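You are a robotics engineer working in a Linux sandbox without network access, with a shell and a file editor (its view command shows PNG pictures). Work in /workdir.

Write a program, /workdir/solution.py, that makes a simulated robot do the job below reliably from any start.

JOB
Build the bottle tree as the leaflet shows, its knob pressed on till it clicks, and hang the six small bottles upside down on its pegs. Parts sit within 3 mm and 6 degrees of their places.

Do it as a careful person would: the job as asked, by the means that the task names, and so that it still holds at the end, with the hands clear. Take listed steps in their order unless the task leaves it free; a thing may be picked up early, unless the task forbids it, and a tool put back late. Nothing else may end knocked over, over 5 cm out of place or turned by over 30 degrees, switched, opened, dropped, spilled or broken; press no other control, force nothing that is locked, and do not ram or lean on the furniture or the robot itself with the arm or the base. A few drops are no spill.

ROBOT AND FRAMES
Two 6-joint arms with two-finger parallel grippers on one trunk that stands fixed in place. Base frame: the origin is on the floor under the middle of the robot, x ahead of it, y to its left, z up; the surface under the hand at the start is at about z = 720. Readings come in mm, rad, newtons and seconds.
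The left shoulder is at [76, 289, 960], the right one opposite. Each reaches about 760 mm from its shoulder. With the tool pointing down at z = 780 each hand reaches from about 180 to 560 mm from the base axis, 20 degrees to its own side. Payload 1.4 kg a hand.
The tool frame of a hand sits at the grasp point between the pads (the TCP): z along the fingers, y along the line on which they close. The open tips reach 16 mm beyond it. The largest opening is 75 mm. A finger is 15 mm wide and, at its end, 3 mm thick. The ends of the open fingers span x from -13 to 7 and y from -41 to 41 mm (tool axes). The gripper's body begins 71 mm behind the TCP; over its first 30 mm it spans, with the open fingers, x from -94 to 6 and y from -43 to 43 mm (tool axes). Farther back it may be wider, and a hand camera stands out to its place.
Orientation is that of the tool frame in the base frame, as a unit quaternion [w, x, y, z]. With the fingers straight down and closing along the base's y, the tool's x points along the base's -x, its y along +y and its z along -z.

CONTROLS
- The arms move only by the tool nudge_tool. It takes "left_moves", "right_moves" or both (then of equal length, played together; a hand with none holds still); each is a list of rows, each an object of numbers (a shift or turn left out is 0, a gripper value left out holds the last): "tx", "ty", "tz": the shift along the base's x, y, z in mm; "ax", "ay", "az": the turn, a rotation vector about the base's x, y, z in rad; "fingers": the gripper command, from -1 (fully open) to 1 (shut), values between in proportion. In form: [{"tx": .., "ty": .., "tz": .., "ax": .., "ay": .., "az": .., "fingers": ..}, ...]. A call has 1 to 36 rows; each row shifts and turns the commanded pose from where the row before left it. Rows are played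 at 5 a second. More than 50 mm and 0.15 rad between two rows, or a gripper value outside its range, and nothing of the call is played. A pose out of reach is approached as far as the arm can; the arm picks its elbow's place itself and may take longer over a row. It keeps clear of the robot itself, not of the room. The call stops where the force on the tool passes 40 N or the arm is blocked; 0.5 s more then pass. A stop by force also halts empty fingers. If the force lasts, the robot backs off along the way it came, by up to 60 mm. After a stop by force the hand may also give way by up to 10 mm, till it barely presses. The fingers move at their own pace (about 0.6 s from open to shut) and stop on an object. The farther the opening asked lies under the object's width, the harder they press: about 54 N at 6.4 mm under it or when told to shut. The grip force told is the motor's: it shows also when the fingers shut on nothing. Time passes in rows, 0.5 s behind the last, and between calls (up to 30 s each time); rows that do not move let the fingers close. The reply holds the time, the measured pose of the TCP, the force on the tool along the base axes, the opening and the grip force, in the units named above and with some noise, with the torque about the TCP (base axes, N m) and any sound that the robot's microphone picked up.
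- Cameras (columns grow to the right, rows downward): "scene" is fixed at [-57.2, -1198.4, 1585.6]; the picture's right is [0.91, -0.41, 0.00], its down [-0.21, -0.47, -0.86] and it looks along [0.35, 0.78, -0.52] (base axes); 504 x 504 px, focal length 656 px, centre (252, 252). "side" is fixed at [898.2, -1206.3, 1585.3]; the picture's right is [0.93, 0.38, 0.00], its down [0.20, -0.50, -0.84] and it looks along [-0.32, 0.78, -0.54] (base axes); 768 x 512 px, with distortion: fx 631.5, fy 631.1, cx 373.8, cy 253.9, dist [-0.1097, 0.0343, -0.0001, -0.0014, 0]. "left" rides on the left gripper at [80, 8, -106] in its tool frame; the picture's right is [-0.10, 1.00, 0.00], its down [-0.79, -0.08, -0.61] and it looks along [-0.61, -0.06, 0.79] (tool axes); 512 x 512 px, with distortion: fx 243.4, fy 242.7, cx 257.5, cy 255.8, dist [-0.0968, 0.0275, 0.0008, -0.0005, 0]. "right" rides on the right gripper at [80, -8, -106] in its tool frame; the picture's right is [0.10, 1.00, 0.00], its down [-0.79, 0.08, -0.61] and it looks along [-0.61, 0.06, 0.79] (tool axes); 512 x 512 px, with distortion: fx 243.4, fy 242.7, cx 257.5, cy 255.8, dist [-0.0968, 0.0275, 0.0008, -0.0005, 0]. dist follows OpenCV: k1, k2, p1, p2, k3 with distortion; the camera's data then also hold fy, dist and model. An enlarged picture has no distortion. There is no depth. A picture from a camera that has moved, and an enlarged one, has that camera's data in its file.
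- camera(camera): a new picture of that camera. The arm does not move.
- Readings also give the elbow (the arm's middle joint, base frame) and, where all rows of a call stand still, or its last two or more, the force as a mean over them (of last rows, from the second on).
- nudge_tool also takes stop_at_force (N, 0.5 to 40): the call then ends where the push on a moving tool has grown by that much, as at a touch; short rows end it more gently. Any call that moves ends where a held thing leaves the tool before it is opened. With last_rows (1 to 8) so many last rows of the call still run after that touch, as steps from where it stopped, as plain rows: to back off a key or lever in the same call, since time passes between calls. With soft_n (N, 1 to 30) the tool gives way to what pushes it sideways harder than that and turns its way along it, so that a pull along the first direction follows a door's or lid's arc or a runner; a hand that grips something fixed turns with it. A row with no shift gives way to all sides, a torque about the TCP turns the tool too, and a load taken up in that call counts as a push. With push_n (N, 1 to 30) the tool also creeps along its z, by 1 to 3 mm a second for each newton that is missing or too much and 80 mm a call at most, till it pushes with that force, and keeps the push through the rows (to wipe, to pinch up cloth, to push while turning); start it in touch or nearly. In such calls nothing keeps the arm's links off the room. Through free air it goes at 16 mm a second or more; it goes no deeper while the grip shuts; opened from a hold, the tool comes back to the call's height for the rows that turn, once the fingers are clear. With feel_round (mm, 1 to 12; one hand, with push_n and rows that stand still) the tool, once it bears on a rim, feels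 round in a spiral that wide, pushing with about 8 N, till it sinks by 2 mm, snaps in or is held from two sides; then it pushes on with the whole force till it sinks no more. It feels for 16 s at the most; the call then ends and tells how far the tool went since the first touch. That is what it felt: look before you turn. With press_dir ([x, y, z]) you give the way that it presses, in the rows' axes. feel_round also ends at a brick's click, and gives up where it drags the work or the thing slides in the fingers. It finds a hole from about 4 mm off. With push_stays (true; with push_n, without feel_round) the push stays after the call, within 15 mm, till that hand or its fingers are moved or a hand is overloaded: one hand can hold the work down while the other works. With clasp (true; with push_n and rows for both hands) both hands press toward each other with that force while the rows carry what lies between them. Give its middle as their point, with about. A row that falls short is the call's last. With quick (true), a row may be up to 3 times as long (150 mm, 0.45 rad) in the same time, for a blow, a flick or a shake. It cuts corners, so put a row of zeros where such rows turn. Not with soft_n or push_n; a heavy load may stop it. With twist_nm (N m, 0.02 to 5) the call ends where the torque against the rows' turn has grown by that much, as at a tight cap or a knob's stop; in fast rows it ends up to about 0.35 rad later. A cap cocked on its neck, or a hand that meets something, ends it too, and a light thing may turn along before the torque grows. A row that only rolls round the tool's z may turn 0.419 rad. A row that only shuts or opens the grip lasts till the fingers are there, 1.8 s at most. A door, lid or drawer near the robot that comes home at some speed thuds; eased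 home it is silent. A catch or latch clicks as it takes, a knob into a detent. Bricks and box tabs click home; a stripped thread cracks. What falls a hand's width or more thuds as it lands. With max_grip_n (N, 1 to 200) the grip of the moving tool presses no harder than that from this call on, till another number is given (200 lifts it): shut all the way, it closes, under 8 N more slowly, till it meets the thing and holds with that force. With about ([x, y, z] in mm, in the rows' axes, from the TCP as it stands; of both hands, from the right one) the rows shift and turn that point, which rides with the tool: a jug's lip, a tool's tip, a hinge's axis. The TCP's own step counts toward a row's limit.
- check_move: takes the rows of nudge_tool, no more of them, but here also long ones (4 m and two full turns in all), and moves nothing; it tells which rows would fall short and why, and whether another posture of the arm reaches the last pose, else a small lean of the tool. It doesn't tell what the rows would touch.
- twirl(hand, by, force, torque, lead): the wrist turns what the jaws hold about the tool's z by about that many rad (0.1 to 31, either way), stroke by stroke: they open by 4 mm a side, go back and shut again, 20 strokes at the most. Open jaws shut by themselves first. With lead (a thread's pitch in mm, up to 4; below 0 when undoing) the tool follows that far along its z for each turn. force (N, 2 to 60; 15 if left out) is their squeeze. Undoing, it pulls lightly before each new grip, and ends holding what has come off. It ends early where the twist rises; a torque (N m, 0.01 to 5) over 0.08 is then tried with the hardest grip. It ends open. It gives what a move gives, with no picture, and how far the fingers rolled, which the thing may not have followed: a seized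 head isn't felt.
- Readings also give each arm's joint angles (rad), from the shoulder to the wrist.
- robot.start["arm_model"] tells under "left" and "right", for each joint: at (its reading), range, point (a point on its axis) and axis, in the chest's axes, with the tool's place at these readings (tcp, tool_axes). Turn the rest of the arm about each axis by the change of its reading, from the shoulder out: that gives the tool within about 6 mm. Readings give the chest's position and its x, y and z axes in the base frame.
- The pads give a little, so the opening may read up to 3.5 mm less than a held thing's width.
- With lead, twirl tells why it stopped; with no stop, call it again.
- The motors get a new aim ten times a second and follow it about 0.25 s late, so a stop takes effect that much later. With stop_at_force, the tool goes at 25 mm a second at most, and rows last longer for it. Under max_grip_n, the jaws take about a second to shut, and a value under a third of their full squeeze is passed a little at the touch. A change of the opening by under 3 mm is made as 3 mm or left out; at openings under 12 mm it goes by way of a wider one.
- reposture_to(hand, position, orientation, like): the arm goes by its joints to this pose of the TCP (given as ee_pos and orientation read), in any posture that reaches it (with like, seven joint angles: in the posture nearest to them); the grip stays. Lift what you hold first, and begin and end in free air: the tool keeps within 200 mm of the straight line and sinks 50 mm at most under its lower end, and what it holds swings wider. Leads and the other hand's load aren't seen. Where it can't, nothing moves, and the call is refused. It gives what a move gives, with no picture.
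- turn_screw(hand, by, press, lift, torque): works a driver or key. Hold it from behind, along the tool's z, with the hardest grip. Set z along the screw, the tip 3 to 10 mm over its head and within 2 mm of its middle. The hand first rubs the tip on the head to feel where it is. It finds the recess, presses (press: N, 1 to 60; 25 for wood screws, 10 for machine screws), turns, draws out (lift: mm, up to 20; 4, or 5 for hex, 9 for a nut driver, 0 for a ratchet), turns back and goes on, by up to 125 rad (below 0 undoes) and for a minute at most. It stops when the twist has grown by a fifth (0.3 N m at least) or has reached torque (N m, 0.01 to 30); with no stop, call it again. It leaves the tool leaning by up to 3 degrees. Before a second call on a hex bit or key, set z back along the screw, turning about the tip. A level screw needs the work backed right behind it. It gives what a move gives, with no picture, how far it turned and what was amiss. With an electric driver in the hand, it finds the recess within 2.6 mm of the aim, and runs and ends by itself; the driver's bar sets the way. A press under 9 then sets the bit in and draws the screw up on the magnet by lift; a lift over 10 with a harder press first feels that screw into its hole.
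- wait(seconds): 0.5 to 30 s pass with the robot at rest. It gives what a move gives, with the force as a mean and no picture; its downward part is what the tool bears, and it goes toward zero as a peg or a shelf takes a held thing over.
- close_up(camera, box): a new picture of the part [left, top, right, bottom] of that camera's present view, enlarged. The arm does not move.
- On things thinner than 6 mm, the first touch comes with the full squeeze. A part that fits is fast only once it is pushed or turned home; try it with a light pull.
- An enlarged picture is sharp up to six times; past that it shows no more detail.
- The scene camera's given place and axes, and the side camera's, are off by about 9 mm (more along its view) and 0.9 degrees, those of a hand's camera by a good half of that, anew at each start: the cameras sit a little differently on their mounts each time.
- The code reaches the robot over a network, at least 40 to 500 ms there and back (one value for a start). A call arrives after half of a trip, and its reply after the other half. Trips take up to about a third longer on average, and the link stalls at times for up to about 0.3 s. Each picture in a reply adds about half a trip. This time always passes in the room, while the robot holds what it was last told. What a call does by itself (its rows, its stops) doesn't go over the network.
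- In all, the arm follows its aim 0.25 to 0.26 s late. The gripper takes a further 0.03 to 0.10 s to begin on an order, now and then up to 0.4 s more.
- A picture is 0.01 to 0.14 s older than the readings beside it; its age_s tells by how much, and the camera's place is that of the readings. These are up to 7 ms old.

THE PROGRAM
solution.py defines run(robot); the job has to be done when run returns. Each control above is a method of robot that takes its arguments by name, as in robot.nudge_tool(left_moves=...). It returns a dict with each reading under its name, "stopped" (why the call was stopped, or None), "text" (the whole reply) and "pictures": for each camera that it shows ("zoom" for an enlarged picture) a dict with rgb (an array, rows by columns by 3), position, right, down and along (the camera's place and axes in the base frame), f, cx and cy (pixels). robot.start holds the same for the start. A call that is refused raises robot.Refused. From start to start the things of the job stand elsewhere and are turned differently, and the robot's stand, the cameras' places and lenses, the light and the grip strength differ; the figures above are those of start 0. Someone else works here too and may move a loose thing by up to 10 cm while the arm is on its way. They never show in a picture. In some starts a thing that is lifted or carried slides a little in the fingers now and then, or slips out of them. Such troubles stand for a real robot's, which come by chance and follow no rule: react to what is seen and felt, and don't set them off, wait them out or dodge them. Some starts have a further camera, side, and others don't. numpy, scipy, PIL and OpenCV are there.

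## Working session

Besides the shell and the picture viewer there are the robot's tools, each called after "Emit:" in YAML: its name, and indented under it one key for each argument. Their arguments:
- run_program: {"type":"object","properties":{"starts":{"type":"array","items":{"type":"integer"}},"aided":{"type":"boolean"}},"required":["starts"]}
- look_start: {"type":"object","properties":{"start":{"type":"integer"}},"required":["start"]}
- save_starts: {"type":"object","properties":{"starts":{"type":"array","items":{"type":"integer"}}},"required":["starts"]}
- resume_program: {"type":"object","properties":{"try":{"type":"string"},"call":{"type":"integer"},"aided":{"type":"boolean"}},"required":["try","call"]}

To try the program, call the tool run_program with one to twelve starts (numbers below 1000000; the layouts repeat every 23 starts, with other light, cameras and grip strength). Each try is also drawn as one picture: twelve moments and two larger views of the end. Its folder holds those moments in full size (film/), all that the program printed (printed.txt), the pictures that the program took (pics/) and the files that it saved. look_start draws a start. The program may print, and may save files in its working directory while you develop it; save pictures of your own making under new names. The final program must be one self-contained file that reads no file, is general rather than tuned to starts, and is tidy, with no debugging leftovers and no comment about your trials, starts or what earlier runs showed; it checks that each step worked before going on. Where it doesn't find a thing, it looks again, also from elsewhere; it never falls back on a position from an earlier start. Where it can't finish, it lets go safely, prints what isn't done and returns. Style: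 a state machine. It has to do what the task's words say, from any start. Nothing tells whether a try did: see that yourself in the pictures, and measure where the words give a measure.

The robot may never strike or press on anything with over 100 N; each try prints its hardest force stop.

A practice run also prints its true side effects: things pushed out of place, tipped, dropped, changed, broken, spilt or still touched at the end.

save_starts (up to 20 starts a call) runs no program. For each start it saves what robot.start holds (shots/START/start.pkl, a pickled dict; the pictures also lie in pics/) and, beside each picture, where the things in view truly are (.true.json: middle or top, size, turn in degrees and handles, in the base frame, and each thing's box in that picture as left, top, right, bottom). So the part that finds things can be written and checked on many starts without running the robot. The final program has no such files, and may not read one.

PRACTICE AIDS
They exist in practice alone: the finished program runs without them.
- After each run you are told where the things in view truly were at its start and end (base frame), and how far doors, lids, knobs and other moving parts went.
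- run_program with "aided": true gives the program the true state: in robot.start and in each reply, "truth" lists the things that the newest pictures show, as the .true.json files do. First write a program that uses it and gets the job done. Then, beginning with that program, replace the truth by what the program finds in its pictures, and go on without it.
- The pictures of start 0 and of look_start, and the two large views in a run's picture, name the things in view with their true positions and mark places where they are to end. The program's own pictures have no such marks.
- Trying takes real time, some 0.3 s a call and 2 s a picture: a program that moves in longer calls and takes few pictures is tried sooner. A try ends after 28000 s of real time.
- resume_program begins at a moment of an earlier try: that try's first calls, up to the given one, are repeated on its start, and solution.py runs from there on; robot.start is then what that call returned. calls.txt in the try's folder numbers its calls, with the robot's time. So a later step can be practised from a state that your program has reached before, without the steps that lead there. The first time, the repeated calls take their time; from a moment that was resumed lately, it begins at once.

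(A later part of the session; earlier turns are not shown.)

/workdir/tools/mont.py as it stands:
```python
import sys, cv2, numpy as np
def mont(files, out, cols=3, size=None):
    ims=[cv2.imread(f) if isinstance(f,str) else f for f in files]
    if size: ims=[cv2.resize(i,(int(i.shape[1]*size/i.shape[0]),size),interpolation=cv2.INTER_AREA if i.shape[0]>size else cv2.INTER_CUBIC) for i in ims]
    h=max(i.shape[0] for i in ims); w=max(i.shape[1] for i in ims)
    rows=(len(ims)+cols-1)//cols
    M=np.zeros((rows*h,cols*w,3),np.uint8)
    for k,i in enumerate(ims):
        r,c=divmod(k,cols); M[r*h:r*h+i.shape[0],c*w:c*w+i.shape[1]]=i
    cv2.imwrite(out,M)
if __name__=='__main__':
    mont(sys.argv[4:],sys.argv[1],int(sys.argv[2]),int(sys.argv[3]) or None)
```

```bash
cd /workdir && sed -n 1,260p runs/017_start6/log.txt | cut -c1-210
```

```text
== choose @191 t267 cpu0 
== approach @191 t267 cpu0 left peg2
  #192 t270 nudge l11 p[460.1 167.8 989.6] F[5.  0.4 1.2] w13.8 g57.0
  #193 look left f243 foot0:q0.95e(4,0,-0) tier0:q0.93 bott1:q0.94 knob0:q0.92 peg2:q0.96d2e(3,2,-2) peg3:q0.96
  miss [ 2.6 -3.7 59.6 -0.5 -0.7 -0.8] sd [0.4 0.7 0.4]
  #194 t273 nudge l6 p[463.8 153.8 975.5] F[-0.8  1.5  2.9] w13.8 g57.5
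  #195 look right f1343 foot0:q0.99e(4,0,-0) tier0:q0.85 knob0:q0.24 peg1:q0.98s12 peg2:q0.89e(3,1,1)
  #196 look scene f2745 foot0:q0.91e(4,0,-0) tier0:q0.45 knob0:q0.70 peg3:q0.65
  #197 look side f3792 foot0:q0.94e(4,0,-0) tier0:q0.88 knob0:q0.87 peg0:q1.00s20 peg1:q0.99s15 peg3:q1.00 peg2:q0.91e(4,1,1)
  #198 look left f746 foot0:q0.93e(4,0,-0) tier0:q0.86 knob0:q0.92 peg3:q0.89s16 peg2:q0.93e(4,1,1)
== enter @198 t273 cpu2 
  #199 t276 nudge l2 p[464.5 151.8 969.1] F[1.1 0.8 3.4] w13.8 g57.4
  #200 t278 nudge l2 p[464.7 151.5 969.7] F[-0.5 -0.4  0. ] w13.8 g56.5
  #201 t279 nudge l2 p[463.9 151.2 969.6] F[ 1.  -0.7 -0.1] w13.8 g56.4
  trim [-2.2 -2.5  6.8 -0.3  0.2 -0.3] -> [-0.4 -0.1  0.3  0.4  0.1 -1.1]
  #202 look left f734 foot0:q0.91e(4,0,-0) tier0:q0.83 knob0:q0.92 peg3:q0.92s11 peg2:q0.88e(4,0,1)
  miss [ 0.6  0.4 33.4  0.4 -0.  -1.3] sd [0.2 0.3 0.2]
  #203 t281 nudge l5 p[467.  144.9 961.9] F[-2.2  3.7  4.8] w13.8 g57.6
  miss [-0.1 -1.  23.5 -0.  -0.  -0.4] sd [0.5 0.5 0.4]
  #204 look left f700 foot0:q0.94e(4,1,-0) tier0:q0.86 knob0:q0.89 peg3:q0.92s10 peg2:q0.86e(5,1,-0)
  miss [-0.7 -0.5 23.7 -0.3  0.  -0.5] sd [0.3 0.5 0.3]
== feed @204 t281 cpu2 
== press @204 t281 cpu2 
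  press F5.0 rows 20 twist 27
  #205 t287 nudge l25 p[467.4 143.7 959.6] F[ 1.   1.1 -1.9] w13.8 g56.9
  #206 t288 nudge l2 p[467.7 144.5 959.4] F[0.3 0.2 0.9] w13.8 g56.1
  miss [-0.  -0.8 21.1 -0.2 -0.  -1. ] sd [0.5 0.6 0.4]
  #207 look left f693 foot0:q0.93e(3,0,-0) tier0:q0.84 knob0:q0.91 peg3:q0.90 peg2:q0.85s40e(4,0,1)
  miss [ 0.9 -0.3 20.9 -0.3 -0.1 -0.9] sd [0.3 0.5 0.3]
  press F8.0 rows 20 twist 27
  #208 t294 nudge l23 p[469.6 140.2 954.4] F[-1.4  2.4 -0.8] w13.8 g57.9
  #209 t296 nudge l2 p[470.1 140.6 954.9] F[-1.   0.1  1.1] w13.8 g56.4
  miss [ 0.5 -1.6 14.3 -0.3 -0.2 -1.2] sd [0.5 0.6 0.4]
  #210 look left f672 foot0:q0.88e(3,-0,0) tier0:q0.82 knob0:q0.91 peg3:q0.92 peg2:q0.71s30e(3,1,0)
  miss [ 1.  -0.5 14.7 -1.2 -0.4 -0.1] sd [0.2 0.5 0.3]
  press F8.0 rows 20 twist 27
  #211 t302 nudge l23 p[472.7 136.5 948.2] F[-0.4  2.4  2.1] w14.0 g57.1
  #212 t303 nudge l2 p[473.8 137.1 949. ] F[-1.3  0.7  1.2] w14.0 g56.7
  miss [ 1.6 -1.8  7.4 -0.3 -0.3 -0.9] sd [0.6 0.7 0.5]
  #213 look left f653 foot0:q0.93d2e(4,1,-0) tier0:q0.81d2 knob0:q0.89d2 peg3:q0.86d2 peg2:q0.63s27e(5,1,0)
  miss [ 1.  -0.6  7.1 -0.5 -0.3 -0.9] sd [0.2 0.5 0.3]
  press F8.0 rows 20 twist 27
  #214 t309 nudge l23 p[475.  132.6 942.5] F[0.5 2.5 0.2] w14.0 g57.3
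  #215 t310 nudge l2 p[475.4 132.8 943.5] F[-0.8  0.4  1.8] w14.0 g57.1
  miss [-0.5 -0.1 -0.5 -0.2  0.  -1.3] sd [0.5 0.6 0.4]
  #216 look left f640 foot0:q0.90d2e(4,-1,-0) tier0:q0.81d2 knob0:q0.86d2 peg3:q0.87d2 peg2:q0.65s21e(4,1,1)
  miss [ 1.  -0.4  0.3 -0.4 -0.1 -1.3] sd [0.3 0.5 0.3]
== release @216 t310 cpu4 
  #217 t311 nudge l2 p[475.5 132.9 943.5] F[ 0.1 -0.3  1.2] w14.0 g57.2
  #218 t312 nudge l1 p[475.6 133.  943.5] F[-0.3 -0.3 -0.4] w38.9 g0.1
  #219 t315 nudge l7 p[426.1 162.4 986.1] F[ 5.2 -2.2  0. ] w38.9 g0.2
== check @219 t315 cpu4 
  #220 look left f243 foot0:q0.88e(4,-0,0) hold0:q0.99 tier0:q0.91 bott1:q0.98 bott2:q0.99 knob0:q0.91 peg1:q0.80 peg2:q0.97 peg3:q0.94
  #221 look right f1331 tier0:q0.85 knob0:q0.18 peg1:q1.00 peg2:q0.91
  #222 look left f566 foot0:q0.89e(4,-0,0) tier0:q0.91 knob0:q0.90 peg2:q0.96 peg3:q0.73
  miss [-0.1  0.   0.2  0.4  0.4 -0. ] sd [0.1 0.1 0.3]
== choose @222 t315 cpu5 
  #223 look scene f458 foot0:q0.94e(4,-0,0) hold0:q0.95 tier0:q0.84 bott0:q0.97 bott1:q1.00 bott2:q0.87 bott3:q0.86 bott4:q0.98 bott5:q0.94 knob0:q0.91 peg3:q1.00 peg4:q1.00s8 peg5:q0.99
== fetch @223 t315 cpu5 left peg4
  #224 t320 nudge l11 p[399.8 347.5 863.7] F[ 0.3 -1.2  3. ] w38.9 g0.1
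  #225 look left f243 foot0:q0.90e(4,-0,-0) hold0:q0.99s8 peg3:q0.66 peg5:q0.86
  confirm peg4 False
  !! SETBACK the peg is not where it was
== recover @229 t320 cpu6 
== choose @229 t320 cpu6 
  #230 look scene f458 foot0:q0.97e(4,-0,-0) hold0:q0.94 tier0:q0.78 bott0:q0.98 bott1:q1.00 bott2:q0.89 bott3:q0.88 bott4:q0.99 bott5:q0.94 knob0:q0.91 peg1:q0.95 peg2:q0.99 peg3:q0.98 peg4:q0.97
== survey @230 t320 cpu6 
  confirm hold0 True
  confirm peg4 False
  find peg4 False [449.8 363.5 727.9] yaw 109 up 1.00
  #235 t328 nudge l11 p[ 431.5  197.9 1090.7] F[-5.3  2.6 -5.8] w38.9 g0.0
  #236 t330 nudge r8 p[ 430.2 -197.2 1075.8] F[-6.4 -2.8 -5.8] w75.1 g0.1
  confirm peg4 True
== choose @240 t330 cpu8 
  #241 look scene f458 foot0:q0.98e(4,-0,-0) hold0:q0.94 bott0:q0.92 bott4:q1.00 bott5:q0.94 peg1:q0.96 peg3:q1.00 peg4:q1.00 peg5:q0.99
== fetch @241 t330 cpu9 left peg4
  #242 t335 nudge r8 p[ 295.6 -327.5 1013.6] F[ 3.7 -0.1  4.1] w75.1 g0.1
  #243 t338 nudge l11 p[398.9 349.5 865.2] F[ 5.9 -0.9 -0.7] w38.9 g0.2
  #244 look left f243 foot0:q0.88e(4,-0,-0) hold0:q0.99s9 peg3:q0.66 peg5:q0.81
  confirm peg4 False
  !! SETBACK the peg is not where it was
== recover @248 t338 cpu9 
== choose @248 t338 cpu9 
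  #249 look scene f458 foot0:q0.97e(4,-0,-0) hold0:q0.94 tier0:q0.78 bott0:q0.98 bott1:q1.00 bott2:q0.90 bott3:q0.87 bott4:q0.99 bott5:q0.95 knob0:q0.91 peg1:q0.94 peg2:q0.99 peg3:q0.98 peg4:q0.97
== survey @249 t338 cpu10 
  confirm hold0 True
  confirm peg4 False
  find peg4 False [449.7 364.7 728. ] yaw 109 up 1.00
  #254 t346 nudge l11 p[ 431.7  197.9 1089.9] F[-6.8  2.5 -4.9] w38.9 g0.1
  #255 t348 nudge r8 p[ 430.5 -197.8 1075.3] F[-5.8 -3.3 -6.9] w75.1 g0.0
  confirm peg4 True
== choose @259 t348 cpu12 
  #260 look scene f458 foot0:q0.97e(4,-0,-0) hold0:q0.95 bott0:q0.92 bott4:q1.00 bott5:q0.96 peg1:q0.96 peg3:q1.00 peg4:q1.00 peg5:q0.99
== fetch @260 t348 cpu12 left peg4
  #261 t353 nudge r8 p[ 296.5 -327.6 1014.2] F[4. 1. 4.] w75.1 g0.0
  #262 t356 nudge l11 p[401.6 350.  866.2] F[ 4.9 -0.2 -1. ] w38.9 g0.1
  #263 look left f243 foot0:q0.87e(4,-0,-0) hold0:q0.99 peg3:q0.67 peg5:q0.79
  confirm peg4 False
  !! SETBACK the peg is not where it was
== recover @267 t356 cpu13 
== choose @267 t356 cpu13 
  #268 look scene f458 foot0:q0.97e(4,-0,-0) hold0:q0.92 tier0:q0.79 bott0:q0.98 bott1:q1.00 bott2:q0.89 bott3:q0.88 bott4:q0.98 bott5:q0.94 knob0:q0.87 peg1:q0.95 peg2:q0.99 peg3:q0.99 peg4:q0.97
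== survey @268 t356 cpu13 
  confirm hold0 True
  confirm peg4 False
  find peg4 True [450.6 364.2 720. ] yaw -0 up 1.00
== choose @272 t356 cpu15 
  #273 look scene f458 foot0:q0.97e(4,0,-0) hold0:q0.92 tier0:q0.79 bott0:q0.98 bott1:q1.00 bott2:q0.89 bott3:q0.86 bott4:q0.98 bott5:q0.94 knob0:q0.90 peg1:q0.95 peg2:q0.99 peg3:q0.98 peg4:q1.00
== fetch @273 t356 cpu15 left peg4
  #274 t364 nudge l4 p[403.8 351.8 858.2] F[ 0.4 -1.7  2.9] w38.9 g0.0
  #275 look left f243 foot0:q0.91e(4,0,-0) hold0:q0.99 peg3:q0.84 peg4:q0.36 peg5:q0.89
  confirm peg4 False
  !! SETBACK the peg is not where it was
== recover @279 t364 cpu16 
== choose @279 t364 cpu16 
  #280 look scene f458 foot0:q0.96e(4,0,-0) hold0:q0.91 tier0:q0.79 bott0:q0.99 bott1:q1.00 bott2:q0.90 bott3:q0.87 bott4:q0.98 bott5:q0.93 knob0:q0.90 peg1:q0.96 peg2:q1.00 peg3:q0.98 peg4:q0.92
== survey @280 t364 cpu16 
  confirm peg4 True
== choose @284 t364 cpu17 
  #285 look scene f458 foot0:q0.96e(4,0,-0) hold0:q0.91 tier0:q0.80 bott0:q0.99 bott1:q1.00 bott2:q0.89 bott3:q0.87 bott4:q0.98 bott5:q0.92 knob0:q0.87 peg1:q0.96 peg2:q1.00 peg3:q0.99 peg4:q1.00s18d21
== fetch @285 t364 cpu17 left peg4
  #286 t370 nudge l4 p[401.2 350.5 856.3] F[-5.6  0.2 -0.1] w38.9 g0.1
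  #287 look left f243 foot0:q0.88e(4,0,-0) hold0:q0.97 peg3:q0.80 peg5:q0.90
  confirm peg4 True
  #292 t375 nudge l8 p[452.6 382.8 816.2] F[-6.9 -1.2  6.2] w38.9 g0.0
  #294 look left f243 hold0:q0.94s13d18 peg4:q0.24 peg5:q0.75s33d26
  confirm peg4 True
  #299 t378 nudge l2 p[452.2 383.3 815.8] F[-4.1 -0.4  6.4] w38.9 g0.3
  #300 t379 nudge l2 p[452.  383.8 815.7] F[-5.7 -0.8  7. ] w38.9 g0.0
  #301 t381 nudge l2 p[451.9 384.3 815.7] F[-5.5 -0.9  6.4] w38.9 g0.0
  #302 t382 nudge l2 p[451.9 383.9 815.6] F[-5.4 -1.5  7.5] w38.9 g0.4
  #303 t383 nudge l2 p[451.6 384.3 815.3] F[-5.8 -1.   8.4] w38.9 g0.0
  #304 t384 nudge l2 p[451.5 384.2 814.9] F[-4.6 -0.8  7.6] w38.9 g0.2
  trim [-9.1 -3.9 -2.2  1.2 -1.2  0.1] -> [-7.9 -0.8 -1.6  0.2 -1.1  0.1]
  #305 t385 nudge l1 p[453.  384.5 813.6] F[-2.5 -0.9  5.6] w0.0 g43.9
  !! SETBACK the fingers missed the peg
== recover @305 t385 cpu19 
  #306 t386 nudge l2 p[454.1 384.2 814.7] F[-0.9  0.   0.8] w0.0 g44.2
  #307 t388 nudge l1 p[454.  385.  814.9] F[-1.5  0.3  0.3] w38.9 g0.0
  #308 t390 nudge l7 p[395.5 370.5 856.9] F[ 4.7  1.4 -1.3] w38.9 g0.1
== choose @308 t390 cpu19 
  #309 look scene f458 foot0:q0.96e(4,0,-0) hold0:q0.90d5 tier0:q0.80 bott0:q0.98 bott1:q1.00 bott2:q0.90 bott3:q0.87 bott4:q0.98 bott5:q0.95 knob0:q0.87 peg1:q0.96 peg2:q1.00 peg3:q0.99
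== survey @309 t390 cpu20 
  confirm peg4 False
  find peg4 False [447.  384.2 720.3] yaw 0 up 1.00
  #314 t396 nudge l12 p[ 430.5  197.2 1084.1] F[-5.4  2.7 -4.5] w38.9 g0.0
  #315 t398 nudge r8 p[ 429.9 -198.  1076.5] F[-6.1 -1.9 -5.5] w75.1 g0.0
  confirm peg4 True
== choose @319 t398 cpu22 
  #320 look scene f458 foot0:q0.95e(4,0,-0) hold0:q0.96 bott0:q0.93 bott4:q1.00 bott5:q0.87 peg1:q0.96 peg3:q1.00 peg4:q0.93 peg5:q0.65
== fetch @320 t398 cpu22 left peg5
  #321 t403 nudge r8 p[ 296.7 -327.9 1014.2] F[4.3 1.6 3.8] w75.1 g0.0
  #322 t406 nudge l12 p[373.7 357.4 864.7] F[ 5.3  0.  -0.2] w38.9 g0.2
  #323 look left f243 foot0:q0.84e(4,0,-0) hold0:q0.99 tier0:q0.64 bott0:q0.98 peg2:q0.70 peg3:q0.91s40 peg5:q0.73d4
  #324 t409 nudge l7 p[422.7 366.4 810. ] F[-4.3  0.5  1.9] w38.9 g0.2
  #325 look left f452 hold0:q1.00 peg5:q0.97d2
  #326 t411 nudge l2 p[418.  364.6 814.2] F[ 3.   0.5 -2.9] w38.9 g0.1
  trim [ 1.6  2.8  4.4 -0.4 -0.1 -0.4] -> [ 2.9 -0.  -1.2  0.4  0.9 -0.1]
  #327 t412 nudge l1 p[416.1 364.1 813.2] F[ 3.6  0.7 -0.3] w13.8 g57.1
  #328 t414 nudge l7 p[414.2 364.  866.9] F[-0.1 -1.4 -4.1] w13.8 g56.9
== choose @328 t414 cpu23 
== approach @328 t414 cpu23 left peg5
  #329 t420 nudge l23 p[429.3 -37.4 984.9] F[-0.7 -0.5  2.7] w13.8 g57.1
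  #330 look left f243 foot0:q0.97e(4,0,-0) tier0:q0.89s14 bott0:q0.89 bott1:q1.00 bott2:q0.80 bott3:q0.75 bott5:q0.81 knob0:q0.81 peg0:q0.96 peg5:q0.83d2e(3,5,-0)
  miss [-2.3  0.2 52.   1.2 -0.5 -0.5] sd [0.4 0.8 0.4]
  #331 t423 nudge l5 p[437.2 -33.  978.6] F[ 4.8 -8.1  2.1] w13.8 g56.8
  #332 look right f1360 foot0:q0.93e(4,0,-0) tier0:q0.84 knob0:q0.79 peg0:q0.85 peg1:q0.91s8 peg2:q0.96 peg5:q0.96s27e(5,2,1)
  #333 look scene f2745 foot0:q0.93e(4,0,-0) tier0:q0.91 knob0:q0.98 peg0:q1.00 peg1:q1.00 peg2:q0.96 peg5:q0.99s13e(5,1,1)
  #334 look side f3796 foot0:q0.94s9e(4,0,-0) tier0:q0.88 knob0:q0.92 peg0:q1.00s9 peg3:q0.78s9
  #335 look left f610 foot0:q0.93s8e(4,0,-0) tier0:q0.86 knob0:q0.76 peg0:q0.97 peg5:q0.95s12e(5,1,1)
== enter @335 t423 cpu26 
  #336 t426 nudge l2 p[435.  -22.1 973.8] F[ 4.9 -7.   1.2] w13.8 g56.9
  #337 t427 nudge l2 p[437.  -25.9 975.2] F[-1.9  1.2 -0.7] w13.8 g57.6
  trim [-0.5 -7.2  7.5 -2.6 -0.4 -0.4] -> [-0.1  0.1  0.6 -1.1 -0.4 -1.1]
  #338 look left f632 foot0:q0.93e(4,0,-0) tier0:q0.89s9 knob0:q0.99 peg0:q0.99 peg5:q0.95e(4,0,0)
  miss [ 0.7 -0.  34.4 -1.2 -0.5 -1.1] sd [0.2 0.3 0.3]
  #339 t430 nudge l5 p[443.  -22.2 964.3] F[-1.3 -0.2  3.9] w13.8 g57.3
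  miss [-0.1 -1.3 23.5  0.  -0.4 -0. ] sd [0.4 0.4 0.4]
  #340 look left f618 foot0:q0.93e(4,-0,-0) tier0:q0.93 knob0:q0.96 peg0:q1.00 peg5:q0.95e(4,0,1)
  miss [-0.3 -0.1 23.3 -0.6 -1.1 -1.1] sd [0.2 0.5 0.3]
== feed @340 t430 cpu27 
== press @340 t430 cpu27 
  press F5.0 rows 20 twist 27
  #341 t436 nudge l26 p[444.8 -20.9 959.4] F[ 5.2 -6.   4.1] w13.8 g56.6
  #342 t437 nudge l2 p[445.5 -21.5 959.6] F[-3.4  3.6 -0.3] w13.8 g57.4
  miss [-0.9 -0.1 17.5  0.7 -0.3 -0.2] sd [0.5 0.6 0.5]
  #343 look left f613 foot0:q0.92e(3,-1,-0) tier0:q0.92 knob0:q0.76 peg0:q0.97 peg5:q0.93e(4,-0,0)
  miss [-0.1  0.8 16.5  0.8 -0.1  0.1] sd [0.2 0.5 0.3]
  press F5.0 rows 20 twist 27
  #344 t444 nudge l25 p[447.3 -16.4 953. ] F[ 4.2 -5.5  4.1] w13.8 g57.1
  #345 t445 nudge l2 p[448.3 -16.6 953.2] F[-2.9  2.4 -1.1] w13.8 g57.0
  miss [-0.8 -0.3  7.9  0.3 -0.4 -0.1] sd [0.6 0.6 0.6]
  #346 look left f600 foot0:q0.94e(3,-1,-0) tier0:q0.91 knob0:q0.69 peg0:q1.00 peg5:q0.91e(4,-1,1)
  miss [ 0.   0.1  8.3  0.2 -0.5 -0.3] sd [0.2 0.4 0.3]
  press F5.0 rows 20 twist 27
  #347 t451 nudge l25 p[450.5 -13.1 946.1] F[ 4.1 -5.9  5.6] w13.8 g57.6
  #348 t452 nudge l2 p[451.  -13.8 946.7] F[-2.   2.2 -1. ] w13.8 g57.0
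  miss [ 0.8  0.1  1.1  0.5 -0.6  0.2] sd [0.5 0.5 0.4]
  #349 look left f592 foot0:q0.93e(4,-1,0) tier0:q0.90 knob0:q0.64 peg0:q0.96 peg5:q0.86e(4,-1,1)
  miss [ 0.1  0.7  0.4  0.6 -0.6  0.2] sd [0.2 0.4 0.3]
== release @349 t452 cpu28 
  #350 t454 nudge l2 p[450.7 -14.4 946.4] F[-2.5  2.9  0.5] w13.8 g57.0
  #351 t455 nudge l1 p[450.8 -14.2 946.4] F[-1.6  3.4 -0.7] w38.6 g0.1
  #352 t457 nudge l7 p[ 407.7    0.3 1001.8] F[ 1.2  0.  -3.6] w38.6 g0.0
== check @352 t457 cpu28 
  #353 look left f243 foot0:q0.90d2e(5,1,-0) tier0:q0.96d2 bott0:q0.87 bott1:q0.99 bott2:q0.81 bott3:q0.84 bott4:q0.69 bott5:q0.73 knob0:q0.99d2 peg0:q1.00d2 peg1:q1.00d2 peg5:q0.74d9
  #354 look right f1380 foot0:q0.99e(4,1,-0) tier0:q0.84 knob0:q0.47 peg0:q0.80 peg1:q0.90 peg2:q0.94 peg5:q0.98s23d8
  #355 look left f578 foot0:q0.94e(4,1,-0) tier0:q0.94 knob0:q1.00 peg0:q0.97 peg5:q0.79
  miss [-0.  -0.7  0.5  0.7 -0.1 -0. ] sd [0.2 0.6 0.3]
== choose @355 t457 cpu29 
  #356 look scene f458 foot0:q0.97e(4,1,-0) hold0:q0.97 tier0:q0.80 bott0:q0.96 bott1:q1.00 bott2:q0.91 bott3:q0.86 bott4:q0.98 knob0:q0.92 peg1:q0.96 peg2:q0.99 peg3:q1.00 peg4:q1.00 peg5:q0.93
== turn @356 t457 cpu30 
  #357 t463 nudge l10 p[487.3  97.7 972.8] F[ 8.1 -2.3  1.3] w60.8 g0.2
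  #358 look left f243 foot0:q0.89s9e(4,0,-0) tier0:q0.79 bott0:q0.95 bott1:q1.00 bott2:q0.89 bott5:q0.76 knob0:q0.99 peg1:q0.88 peg2:q0.92 peg3:q0.99 peg5:q1.00
  #359 t466 nudge l7 p[503.3  54.9 915.2] F[1.2 0.  2.2] w60.8 g0.0
  #360 look left f437 foot0:q0.93s9e(4,0,-0) tier0:q0.83
  #361 t467 nudge l2 p[497.7  57.3 915.2] F[ 8.2 -2.9 -0.6] w60.8 g0.1
  #362 t468 nudge l2 p[501.3  56.  920.7] F[-4.7  1.3 -2.2] w60.8 g0.1
  trim [ 1.4  2.1  3.9 -0.5  0.3 -0.1] -> [ 0.6 -0.3 -0.5 -0.   0.7 -0.3]
  #363 t470 nudge l1 p[501.4  56.  920.7] F[-1.4  2.1  0.6] w47.0 g56.9
  #364 t474 nudge l17 p[494.2  46.9 921. ] F[-6.7  6.3  0.1] w47.0 g57.1
  #365 t475 nudge l2 p[494.   46.6 921.9] F[-0.5  0.3  0.1] w47.0 g57.2
  #366 t476 nudge l2 p[494.   46.5 921.9] F[-1.1  0.7 -0.4] w47.0 g57.5
  #367 t478 nudge l1 p[494.   46.5 921.9] F[ 0.8 -0.2 -0.3] w61.0 g0.1
  #368 t480 nudge l7 p[454.5  45.1 980. ] F[ 1.3  0.6 -3.6] w61.0 g0.1
  #369 look left f243 foot0:q0.89e(5,1,-1) hold0:q1.00 tier0:q0.80 bott0:q0.84 bott1:q0.93 bott2:q0.88 knob0:q0.73 peg1:q1.00 peg2:q0.79 peg3:q1.00 peg5:q0.83
== choose @369 t480 cpu31 
  #370 look scene f458 foot0:q0.98e(5,1,-1) hold0:q0.96 tier0:q0.70 bott0:q0.96 bott1:q1.00 bott5:q0.82 knob0:q0.49 peg0:q0.88 peg2:q0.89 peg3:q0.84 peg4:q1.00 peg5:q0.44
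== fetch @370 t480 cpu32 left peg4
  #371 t485 nudge l14 p[421.4 351.8 851.7] F[ 0.5 -0.3  2.4] w38.9 g0.1
  #372 look left f243 foot0:q0.85e(5,1,-1) hold0:q0.99 peg4:q0.65
  confirm peg4 False
  !! SETBACK the peg is not where it was
== recover @376 t485 cpu33 
== choose @376 t485 cpu33 
  #377 look scene f458 foot0:q0.98e(5,0,-1) hold0:q0.93 tier0:q0.68 bott0:q0.98 bott1:q1.00 bott2:q0.88 bott3:q0.89 bott4:q0.97 bott5:q0.95 knob0:q0.91 peg0:q0.96 peg1:q1.00 peg2:q0.90 peg3:q0.92 peg4:q0.89 peg
== survey @377 t485 cpu33 
  confirm peg4 False
  find peg4 False [480.3 380.3 720.9] yaw 0 up 1.00
  #382 t493 nudge l12 p[ 429.6  197.5 1087.6] F[-5.4  2.3 -5.3] w38.9 g0.0
  #383 t496 nudge r8 p[ 428.8 -198.8 1076. ] F[-6.2 -2.3 -5.6] w75.1 g0.0
  confirm peg4 True
== choose @387 t496 cpu35 
  #388 look scene f458 foot0:q0.97e(5,1,-1) hold0:q0.97 tier0:q0.61 bott0:q0.93 bott4:q1.00 bott5:q0.92 peg0:q0.97 peg3:q0.88 peg4:q1.00s9d3
== fetch @388 t496 cpu35 left peg4
  #389 t500 nudge r8 p[ 296.2 -327.2 1014.1] F[3.5 0.  4.2] w75.1 g0.1
  #390 t503 nudge l12 p[427.3 352.8 861.7] F[ 5.6 -0.1 -0.7] w38.9 g0.0
  #391 look left f243 foot0:q0.92e(5,1,-1) hold0:q1.00 peg4:q0.69
  confirm peg4 False
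  !! SETBACK the peg is not where it was
== recover @395 t503 cpu36 
== choose @395 t503 cpu36 
  #396 look scene f458 foot0:q0.98e(5,1,-1) hold0:q0.95 tier0:q0.67 bott0:q0.98 bott1:q1.00 bott2:q0.88 bott3:q0.89 bott4:q0.98 bott5:q0.94 knob0:q0.92 peg0:q0.95 peg1:q1.00 peg2:q0.90 peg3:q0.91 peg4:q0.98 peg
== survey @396 t503 cpu37 
  confirm peg4 False
  find peg4 False [474.8 366.1 721.6] yaw 0 up 1.00
  #401 t512 nudge l12 p[ 428.   198.7 1086.5] F[-6.   1.7 -5.6] w38.9 g0.1
  #402 t514 nudge r8 p[ 428.3 -199.1 1077.7] F[-6.3 -2.8 -5.3] w75.1 g0.1
  confirm peg4 True
== choose @406 t514 cpu39 
```

```bash
cd /workdir && ls runs/017_start6/ov | head -80 | tr '\n' ' '; python tools/mont.py tmp/m.jpg 3 520 runs/017_start6/ov/225.jpg runs/017_start6/ov/287.jpg runs/017_start6/ov/294.jpg; ls shots | head -50 | tr '\n' ' '; ls pics | head
```

```text
193.jpg 195.jpg 196.jpg 197.jpg 198.jpg 202.jpg 204.jpg 207.jpg 210.jpg 213.jpg 216.jpg 220.jpg 221.jpg 222.jpg 223.jpg 225.jpg 230.jpg 241.jpg 244.jpg 249.jpg 260.jpg 263.jpg 268.jpg 273.jpg 275.jpg 280.jpg 285.jpg 287.jpg 294.jpg 309.jpg 320.jpg 323.jpg 325.jpg 330.jpg 332.jpg 333.jpg 334.jpg 335.jpg 338.jpg 340.jpg 343.jpg 346.jpg 349.jpg 353.jpg 354.jpg 355.jpg 356.jpg 358.jpg 360.jpg 369.jpg 370.jpg 372.jpg 377.jpg 388.jpg 391.jpg 396.jpg 407.jpg 410.jpg 416.jpg 418.jpg 419.jpg 420.jpg 421.jpg 425.jpg 428.jpg 430.jpg 434.jpg 437.jpg 440.jpg 443.jpg 446.jpg 450.jpg 451.jpg 452.jpg 454.jpg 456.jpg 460.jpg 463.jpg 496.jpg 501.jpg 0 1 10 11 12 13 14 15 16 17 18 19 2 20 21 22 23 24 25 26 27 28 29 3 30 31 32 33 34 35 36 37 38 39 4 5 6 7 8 9 
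```

View /workdir/tmp/m.jpg

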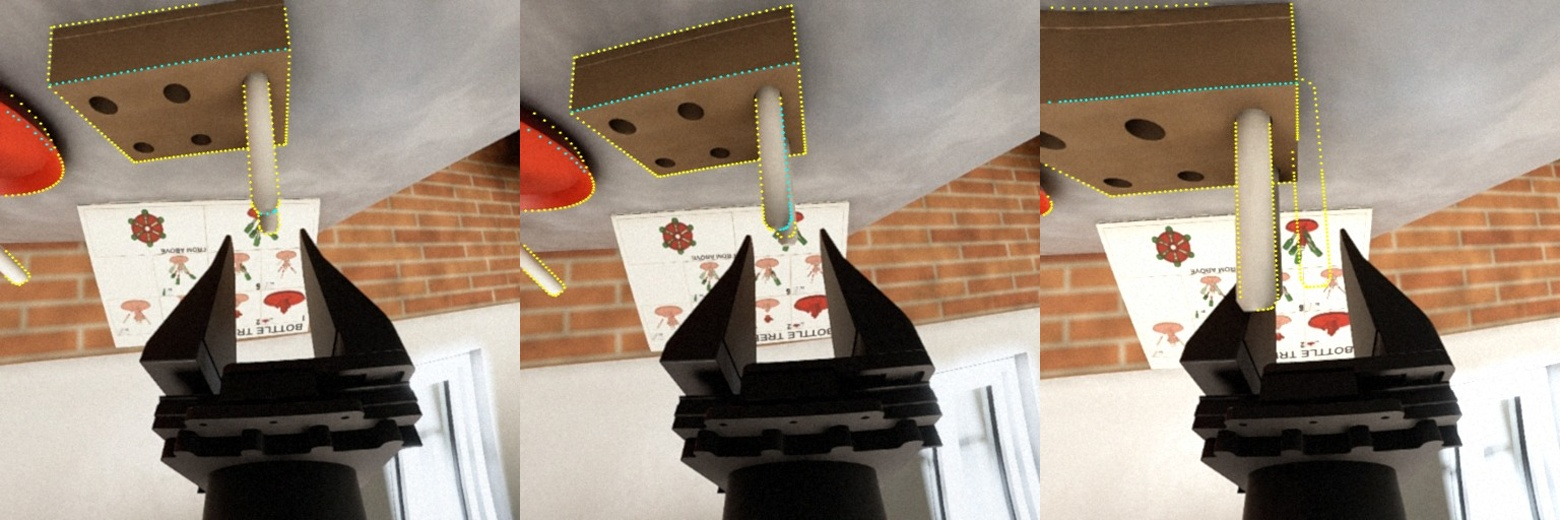

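```bash
cd /workdir && sed -n 260,350p runs/017_start6/log.txt | cut -c1-170; python tools/mont.py tmp/m.jpg 3 520 runs/017_start6/ov/410.jpg runs/017_start6/ov/421.jpg runs/017_start6/ov/440.jpg
```

```text
== choose @406 t514 cpu39 
  #407 look scene f458 foot0:q0.97e(5,1,-1) hold0:q0.96 tier0:q0.57 bott0:q0.94 bott4:q1.00 bott5:q0.94 peg0:q0.96 peg3:q0.89 peg4:q0.95
== fetch @407 t514 cpu39 left peg4
  #408 t519 nudge r8 p[ 295.1 -327.1 1014. ] F[4.1 0.3 3.4] w75.1 g0.0
  #409 t522 nudge l12 p[424.1 355.1 862.4] F[ 5.8  0.3 -1.3] w38.9 g0.1
  #410 look left f243 foot0:q0.90e(5,1,-1) hold0:q1.00 peg4:q0.70s9
  #411 t525 nudge l8 p[474.9 366.2 810.9] F[-5.5 -2.3  1.7] w38.9 g0.0
  trim [ 0.3  0.1  0.3  0.  -0.5  0.1] -> [ 0.3  0.1  0.3  0.  -0.5  0.1]
  #413 t526 nudge l1 p[475.8 366.2 811.4] F[-4.7 -1.9  1.5] w13.8 g56.7
  #414 t529 nudge l7 p[472.8 365.5 866.4] F[-0.2  0.5 -4. ] w13.8 g56.7
== choose @414 t529 cpu40 
== approach @414 t529 cpu40 left peg4
  #415 t532 nudge l10 p[553.6 156.  986.3] F[-10.    2.6  -3.4] w13.8 g56.7
  #416 look left f243 foot0:q0.97s9e(5,1,-1) tier0:q0.94 bott0:q0.95 bott1:q0.85 knob0:q0.78 peg0:q0.96 peg4:q0.82d4e(11,-0,-0) peg5:q0.96
  miss [ 0.6  1.7 57.2  0.2 -0.2  0.4] sd [0.7 0.4 0.5]
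  #417 t534 nudge l6 p[549.1 145.5 972.2] F[9.7 0.3 1.7] w13.8 g56.1
  #418 look right f1368 foot0:q0.91e(5,1,-1) tier0:q0.86 knob0:q0.37 peg0:q0.95 peg1:q0.93 peg2:q0.97 peg3:q0.89 peg4:q0.28s9e(6,-1,-2)
  #419 look scene f2745 foot0:q0.85e(5,1,-1) tier0:q0.54 peg3:q1.00
  #420 look side f3788 foot0:q0.96e(5,1,-0) tier0:q0.90s10 knob0:q0.91 peg0:q1.00 peg2:q0.97 peg3:q1.00 peg5:q0.87s9 peg4:q0.88s32d3e(3,-0,-2)
  #421 look left f596 foot0:q0.90e(5,1,-0) tier0:q0.95 knob0:q0.57 peg0:q1.00 peg4:q0.41e(3,-0,-1)
== enter @421 t534 cpu41 
  #422 t538 nudge l2 p[550.4 140.9 964.3] F[0.3 0.  1.8] w13.8 g57.2
  #423 t539 nudge l2 p[549.  138.9 965.6] F[ 0.2  0.7 -1. ] w13.8 g56.9
  #424 t540 nudge l2 p[549.3 139.5 965.5] F[-2.2  0.5 -1.8] w13.8 g56.5
  trim [-0.1  0.6  7.1  0.2  0.2  0.2] -> [ 0.9  0.1 -1.   0.8  1.2 -2.3]
  #425 look left f581 foot0:q0.93e(5,1,-0) tier0:q0.92 knob0:q0.61 peg0:q1.00 peg4:q0.69e(5,0,-2)
  miss [ 0.8  1.  32.1  0.9  1.2 -2.4] sd [0.4 0.3 0.3]
  #426 t542 nudge l2 p[550.6 141.  966.6] F[ 9.1 -1.6  1.5] w13.8 g57.6
  #427 t543 nudge l2 p[550.4 142.1 967.1] F[ 2.2 -0.7  0.7] w13.8 g57.0
  trim [ 0.8  1.  -1.4  0.9  1.2 -2.4] -> [ 0.9 -0.   0.6  0.3  1.4 -4.3]
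  #428 look left f586 foot0:q0.91e(5,1,-0) tier0:q0.93 knob0:q0.76 peg0:q1.00 peg4:q0.46e(5,0,-2)
  miss [ 0.3 -0.8 33.4  0.3  1.5 -4.5] sd [0.4 0.3 0.3]
  #429 t545 nudge l6 p[545.7 135.3 958.9] F[ 8.4 -1.1  0.9] w13.8 g56.8
  miss [ 2.8  0.1 22.8  0.  -0.6 -0.4] sd [0.6 0.7 0.6]
  #430 look left f558 foot0:q0.93e(5,1,-0) tier0:q0.94 knob0:q0.64 peg0:q1.00 peg4:q0.61e(5,-1,-3)
  miss [ 2.7  0.6 22.7  0.1 -0.8 -0.1] sd [0.5 0.3 0.3]
== feed @430 t545 cpu42 
  #431 t548 nudge l4 p[543.1 134.1 955.9] F[1.3 0.2 4. ] w13.8 g57.3
  miss [ 0.8 -0.3 20.  -0.3 -0.2  0.3] sd [0.5 0.3 0.4]
== press @431 t548 cpu42 
  press F5.0 rows 20 twist 27
  #432 t554 nudge l26 p[544.  130.  952.9] F[-6.3  3.7  2.1] w13.8 g57.4
  #433 t555 nudge l2 p[544.4 130.8 954.1] F[ 0.4  0.4 -0.2] w13.8 g57.0
  miss [ 2.5 -1.9 16.5 -0.2 -0.  -0.7] sd [0.6 0.5 0.5]
  #434 look left f556 foot0:q0.95e(4,0,-0) tier0:q0.89 knob0:q0.63 peg0:q1.00 peg4:q0.62e(4,-1,-2)
  miss [ 1.7 -0.2 16.9 -0.4 -0.7  0.3] sd [0.5 0.3 0.4]
  press F5.0 rows 20 twist 27
  #435 t561 nudge l26 p[544.3 126.5 949.2] F[-7.4  3.7  1.5] w13.8 g57.5
  #436 t562 nudge l2 p[544.7 128.  950.1] F[-4.1 -0.1 -3.1] w13.8 g57.5
  miss [ 2.4  0.9 11.4 -0.   0.1 -0.9] sd [0.6 0.5 0.6]
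  #437 look left f549 foot0:q0.90e(4,1,-1) tier0:q0.88 knob0:q0.65 peg0:q1.00s9 peg4:q0.85s9e(4,-1,-3)
  miss [ 2.2  0.  11.7 -0.  -0.1 -0.7] sd [0.5 0.2 0.3]
  press F5.0 rows 20 twist 27
  #438 t569 nudge l26 p[543.  123.2 945. ] F[-6.6  3.2  1.8] w13.8 g57.4
  #439 t570 nudge l2 p[543.5 124.1 945.9] F[0.7 0.7 1.2] w13.8 g57.1
  miss [ 3.  -1.1  6.3 -0.1 -0.1 -1. ] sd [0.6 0.5 0.5]
  #440 look left f544 foot0:q0.96e(4,0,-0) tier0:q0.84 knob0:q0.59 peg0:q1.00 peg4:q0.89e(5,-2,-3)
  miss [ 2.1  0.1  6.7 -0.1 -0.3 -0.7] sd [0.5 0.2 0.3]
  press F5.0 rows 20 twist 27
  #441 t576 nudge l26 p[542.3 120.1 941. ] F[-7.4  4.4  3.5] w13.8 g56.3
  #442 t578 nudge l2 p[542.5 120.9 941.8] F[0.7 0.1 1.4] w13.8 g56.8
  miss [ 2.7 -0.2  1.7  0.   0.  -0.7] sd [0.6 0.4 0.5]
  #443 look left f539 foot0:q0.95e(4,0,-0) tier0:q0.87 knob0:q0.66 peg0:q1.00 peg4:q0.88e(5,-2,-3)
  miss [ 2.2  0.2  1.5  0.2 -0.3 -0.6] sd [0.5 0.2 0.3]
  press F5.0 rows 10 twist 27
  #444 t582 nudge l14 p[542.2 118.6 939.1] F[-6.3  4.3  3. ] w13.8 g57.2
  #445 t583 nudge l2 p[542.6 119.8 939.7] F[ 0.1  0.7 -0.4] w13.8 g56.7
  miss [ 3.1  0.6 -1.1  0.2 -0.2 -0.6] sd [0.5 0.4 0.5]
  #446 look left f535 foot0:q0.94e(4,0,-0) tier0:q0.88 knob0:q0.71 peg0:q1.00 peg4:q0.87e(5,-2,-3)
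  miss [ 2.8  0.3 -1.2  0.4 -0.5 -0.6] sd [0.5 0.2 0.3]
== release @446 t583 cpu44 
  #447 t585 nudge l2 p[542.8 120.  939.8] F[-1.6  0.4 -0.7] w13.8 g56.8
  #448 t586 nudge l1 p[542.8 120.  939.8] F[-3.5 -0.1 -0.8] w38.9 g0.1
  #449 t588 nudge l7 p[506.7 151.4 994. ] F[ 6.6 -1.5  1.8] w38.9 g0.1
== check @449 t588 cpu44 
  #450 look left f243 foot0:q0.96e(5,1,-0) tier0:q0.90 bott0:q0.96 bott1:q0.93 bott2:q0.91 knob0:q0.92 peg3:q1.00 peg4:q0.90s9d3 peg5:q0.97
  #451 look right f1346 tier0:q0.90 knob0:q0.28 peg0:q0.94 peg2:q0.97 peg3:q1.00
  #452 look left f506 foot0:q0.96e(5,1,-0) tier0:q0.91 knob0:q0.96 peg0:q1.00 peg4:q0.87
  miss [ 0.1 -0.2  2.7  0.7  0.7  0. ] sd [0.1 0.1 0.3]
== regrip @452 t588 cpu45 
  #453 t591 nudge l4 p[507.  152.4 993.4] F[-7.9  1.1 -3. ] w38.9 g0.1
  #454 look left f243 foot0:q0.97e(5,1,-0) hold0:q0.97 tier0:q0.92 bott0:q0.95 bott1:q0.91 bott2:q0.94 knob0:q0.93 peg3:q0.96 peg4:q0.94 peg5:q0.97
  #455 t594 nudge l7 p[543.  121.2 941.6] F[-7.9  1.9 -1.8] w38.9 g0.1
  #456 look left f439 foot0:q0.95e(5,1,-0) tier0:q0.95 peg4:q0.80
  trim [-0.2  0.5  0.5 -0.1 -0.8 -0.4] -> [-0.2  0.5  0.5 -0.1 -0.8 -0.4]
  #457 t596 nudge l1 p[544.9 120.6 942.9] F[-9.1  2.9 -0.3] w13.5 g57.0
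== press @457 t596 cpu46 
  miss [ 0.3 -0.6  2.7  0.3  1.2  0. ] sd [1.5 1.1 0.7]
  press F5.0 rows 20 twist 27
  #458 t602 nudge l26 p[544.1 119.7 939.6] F[-7.7  3.7  3.5] w13.5 g56.8
  #459 t603 nudge l2 p[544.4 120.9 941. ] F[-0.3 -0.2  0.1] w13.5 g56.7
```

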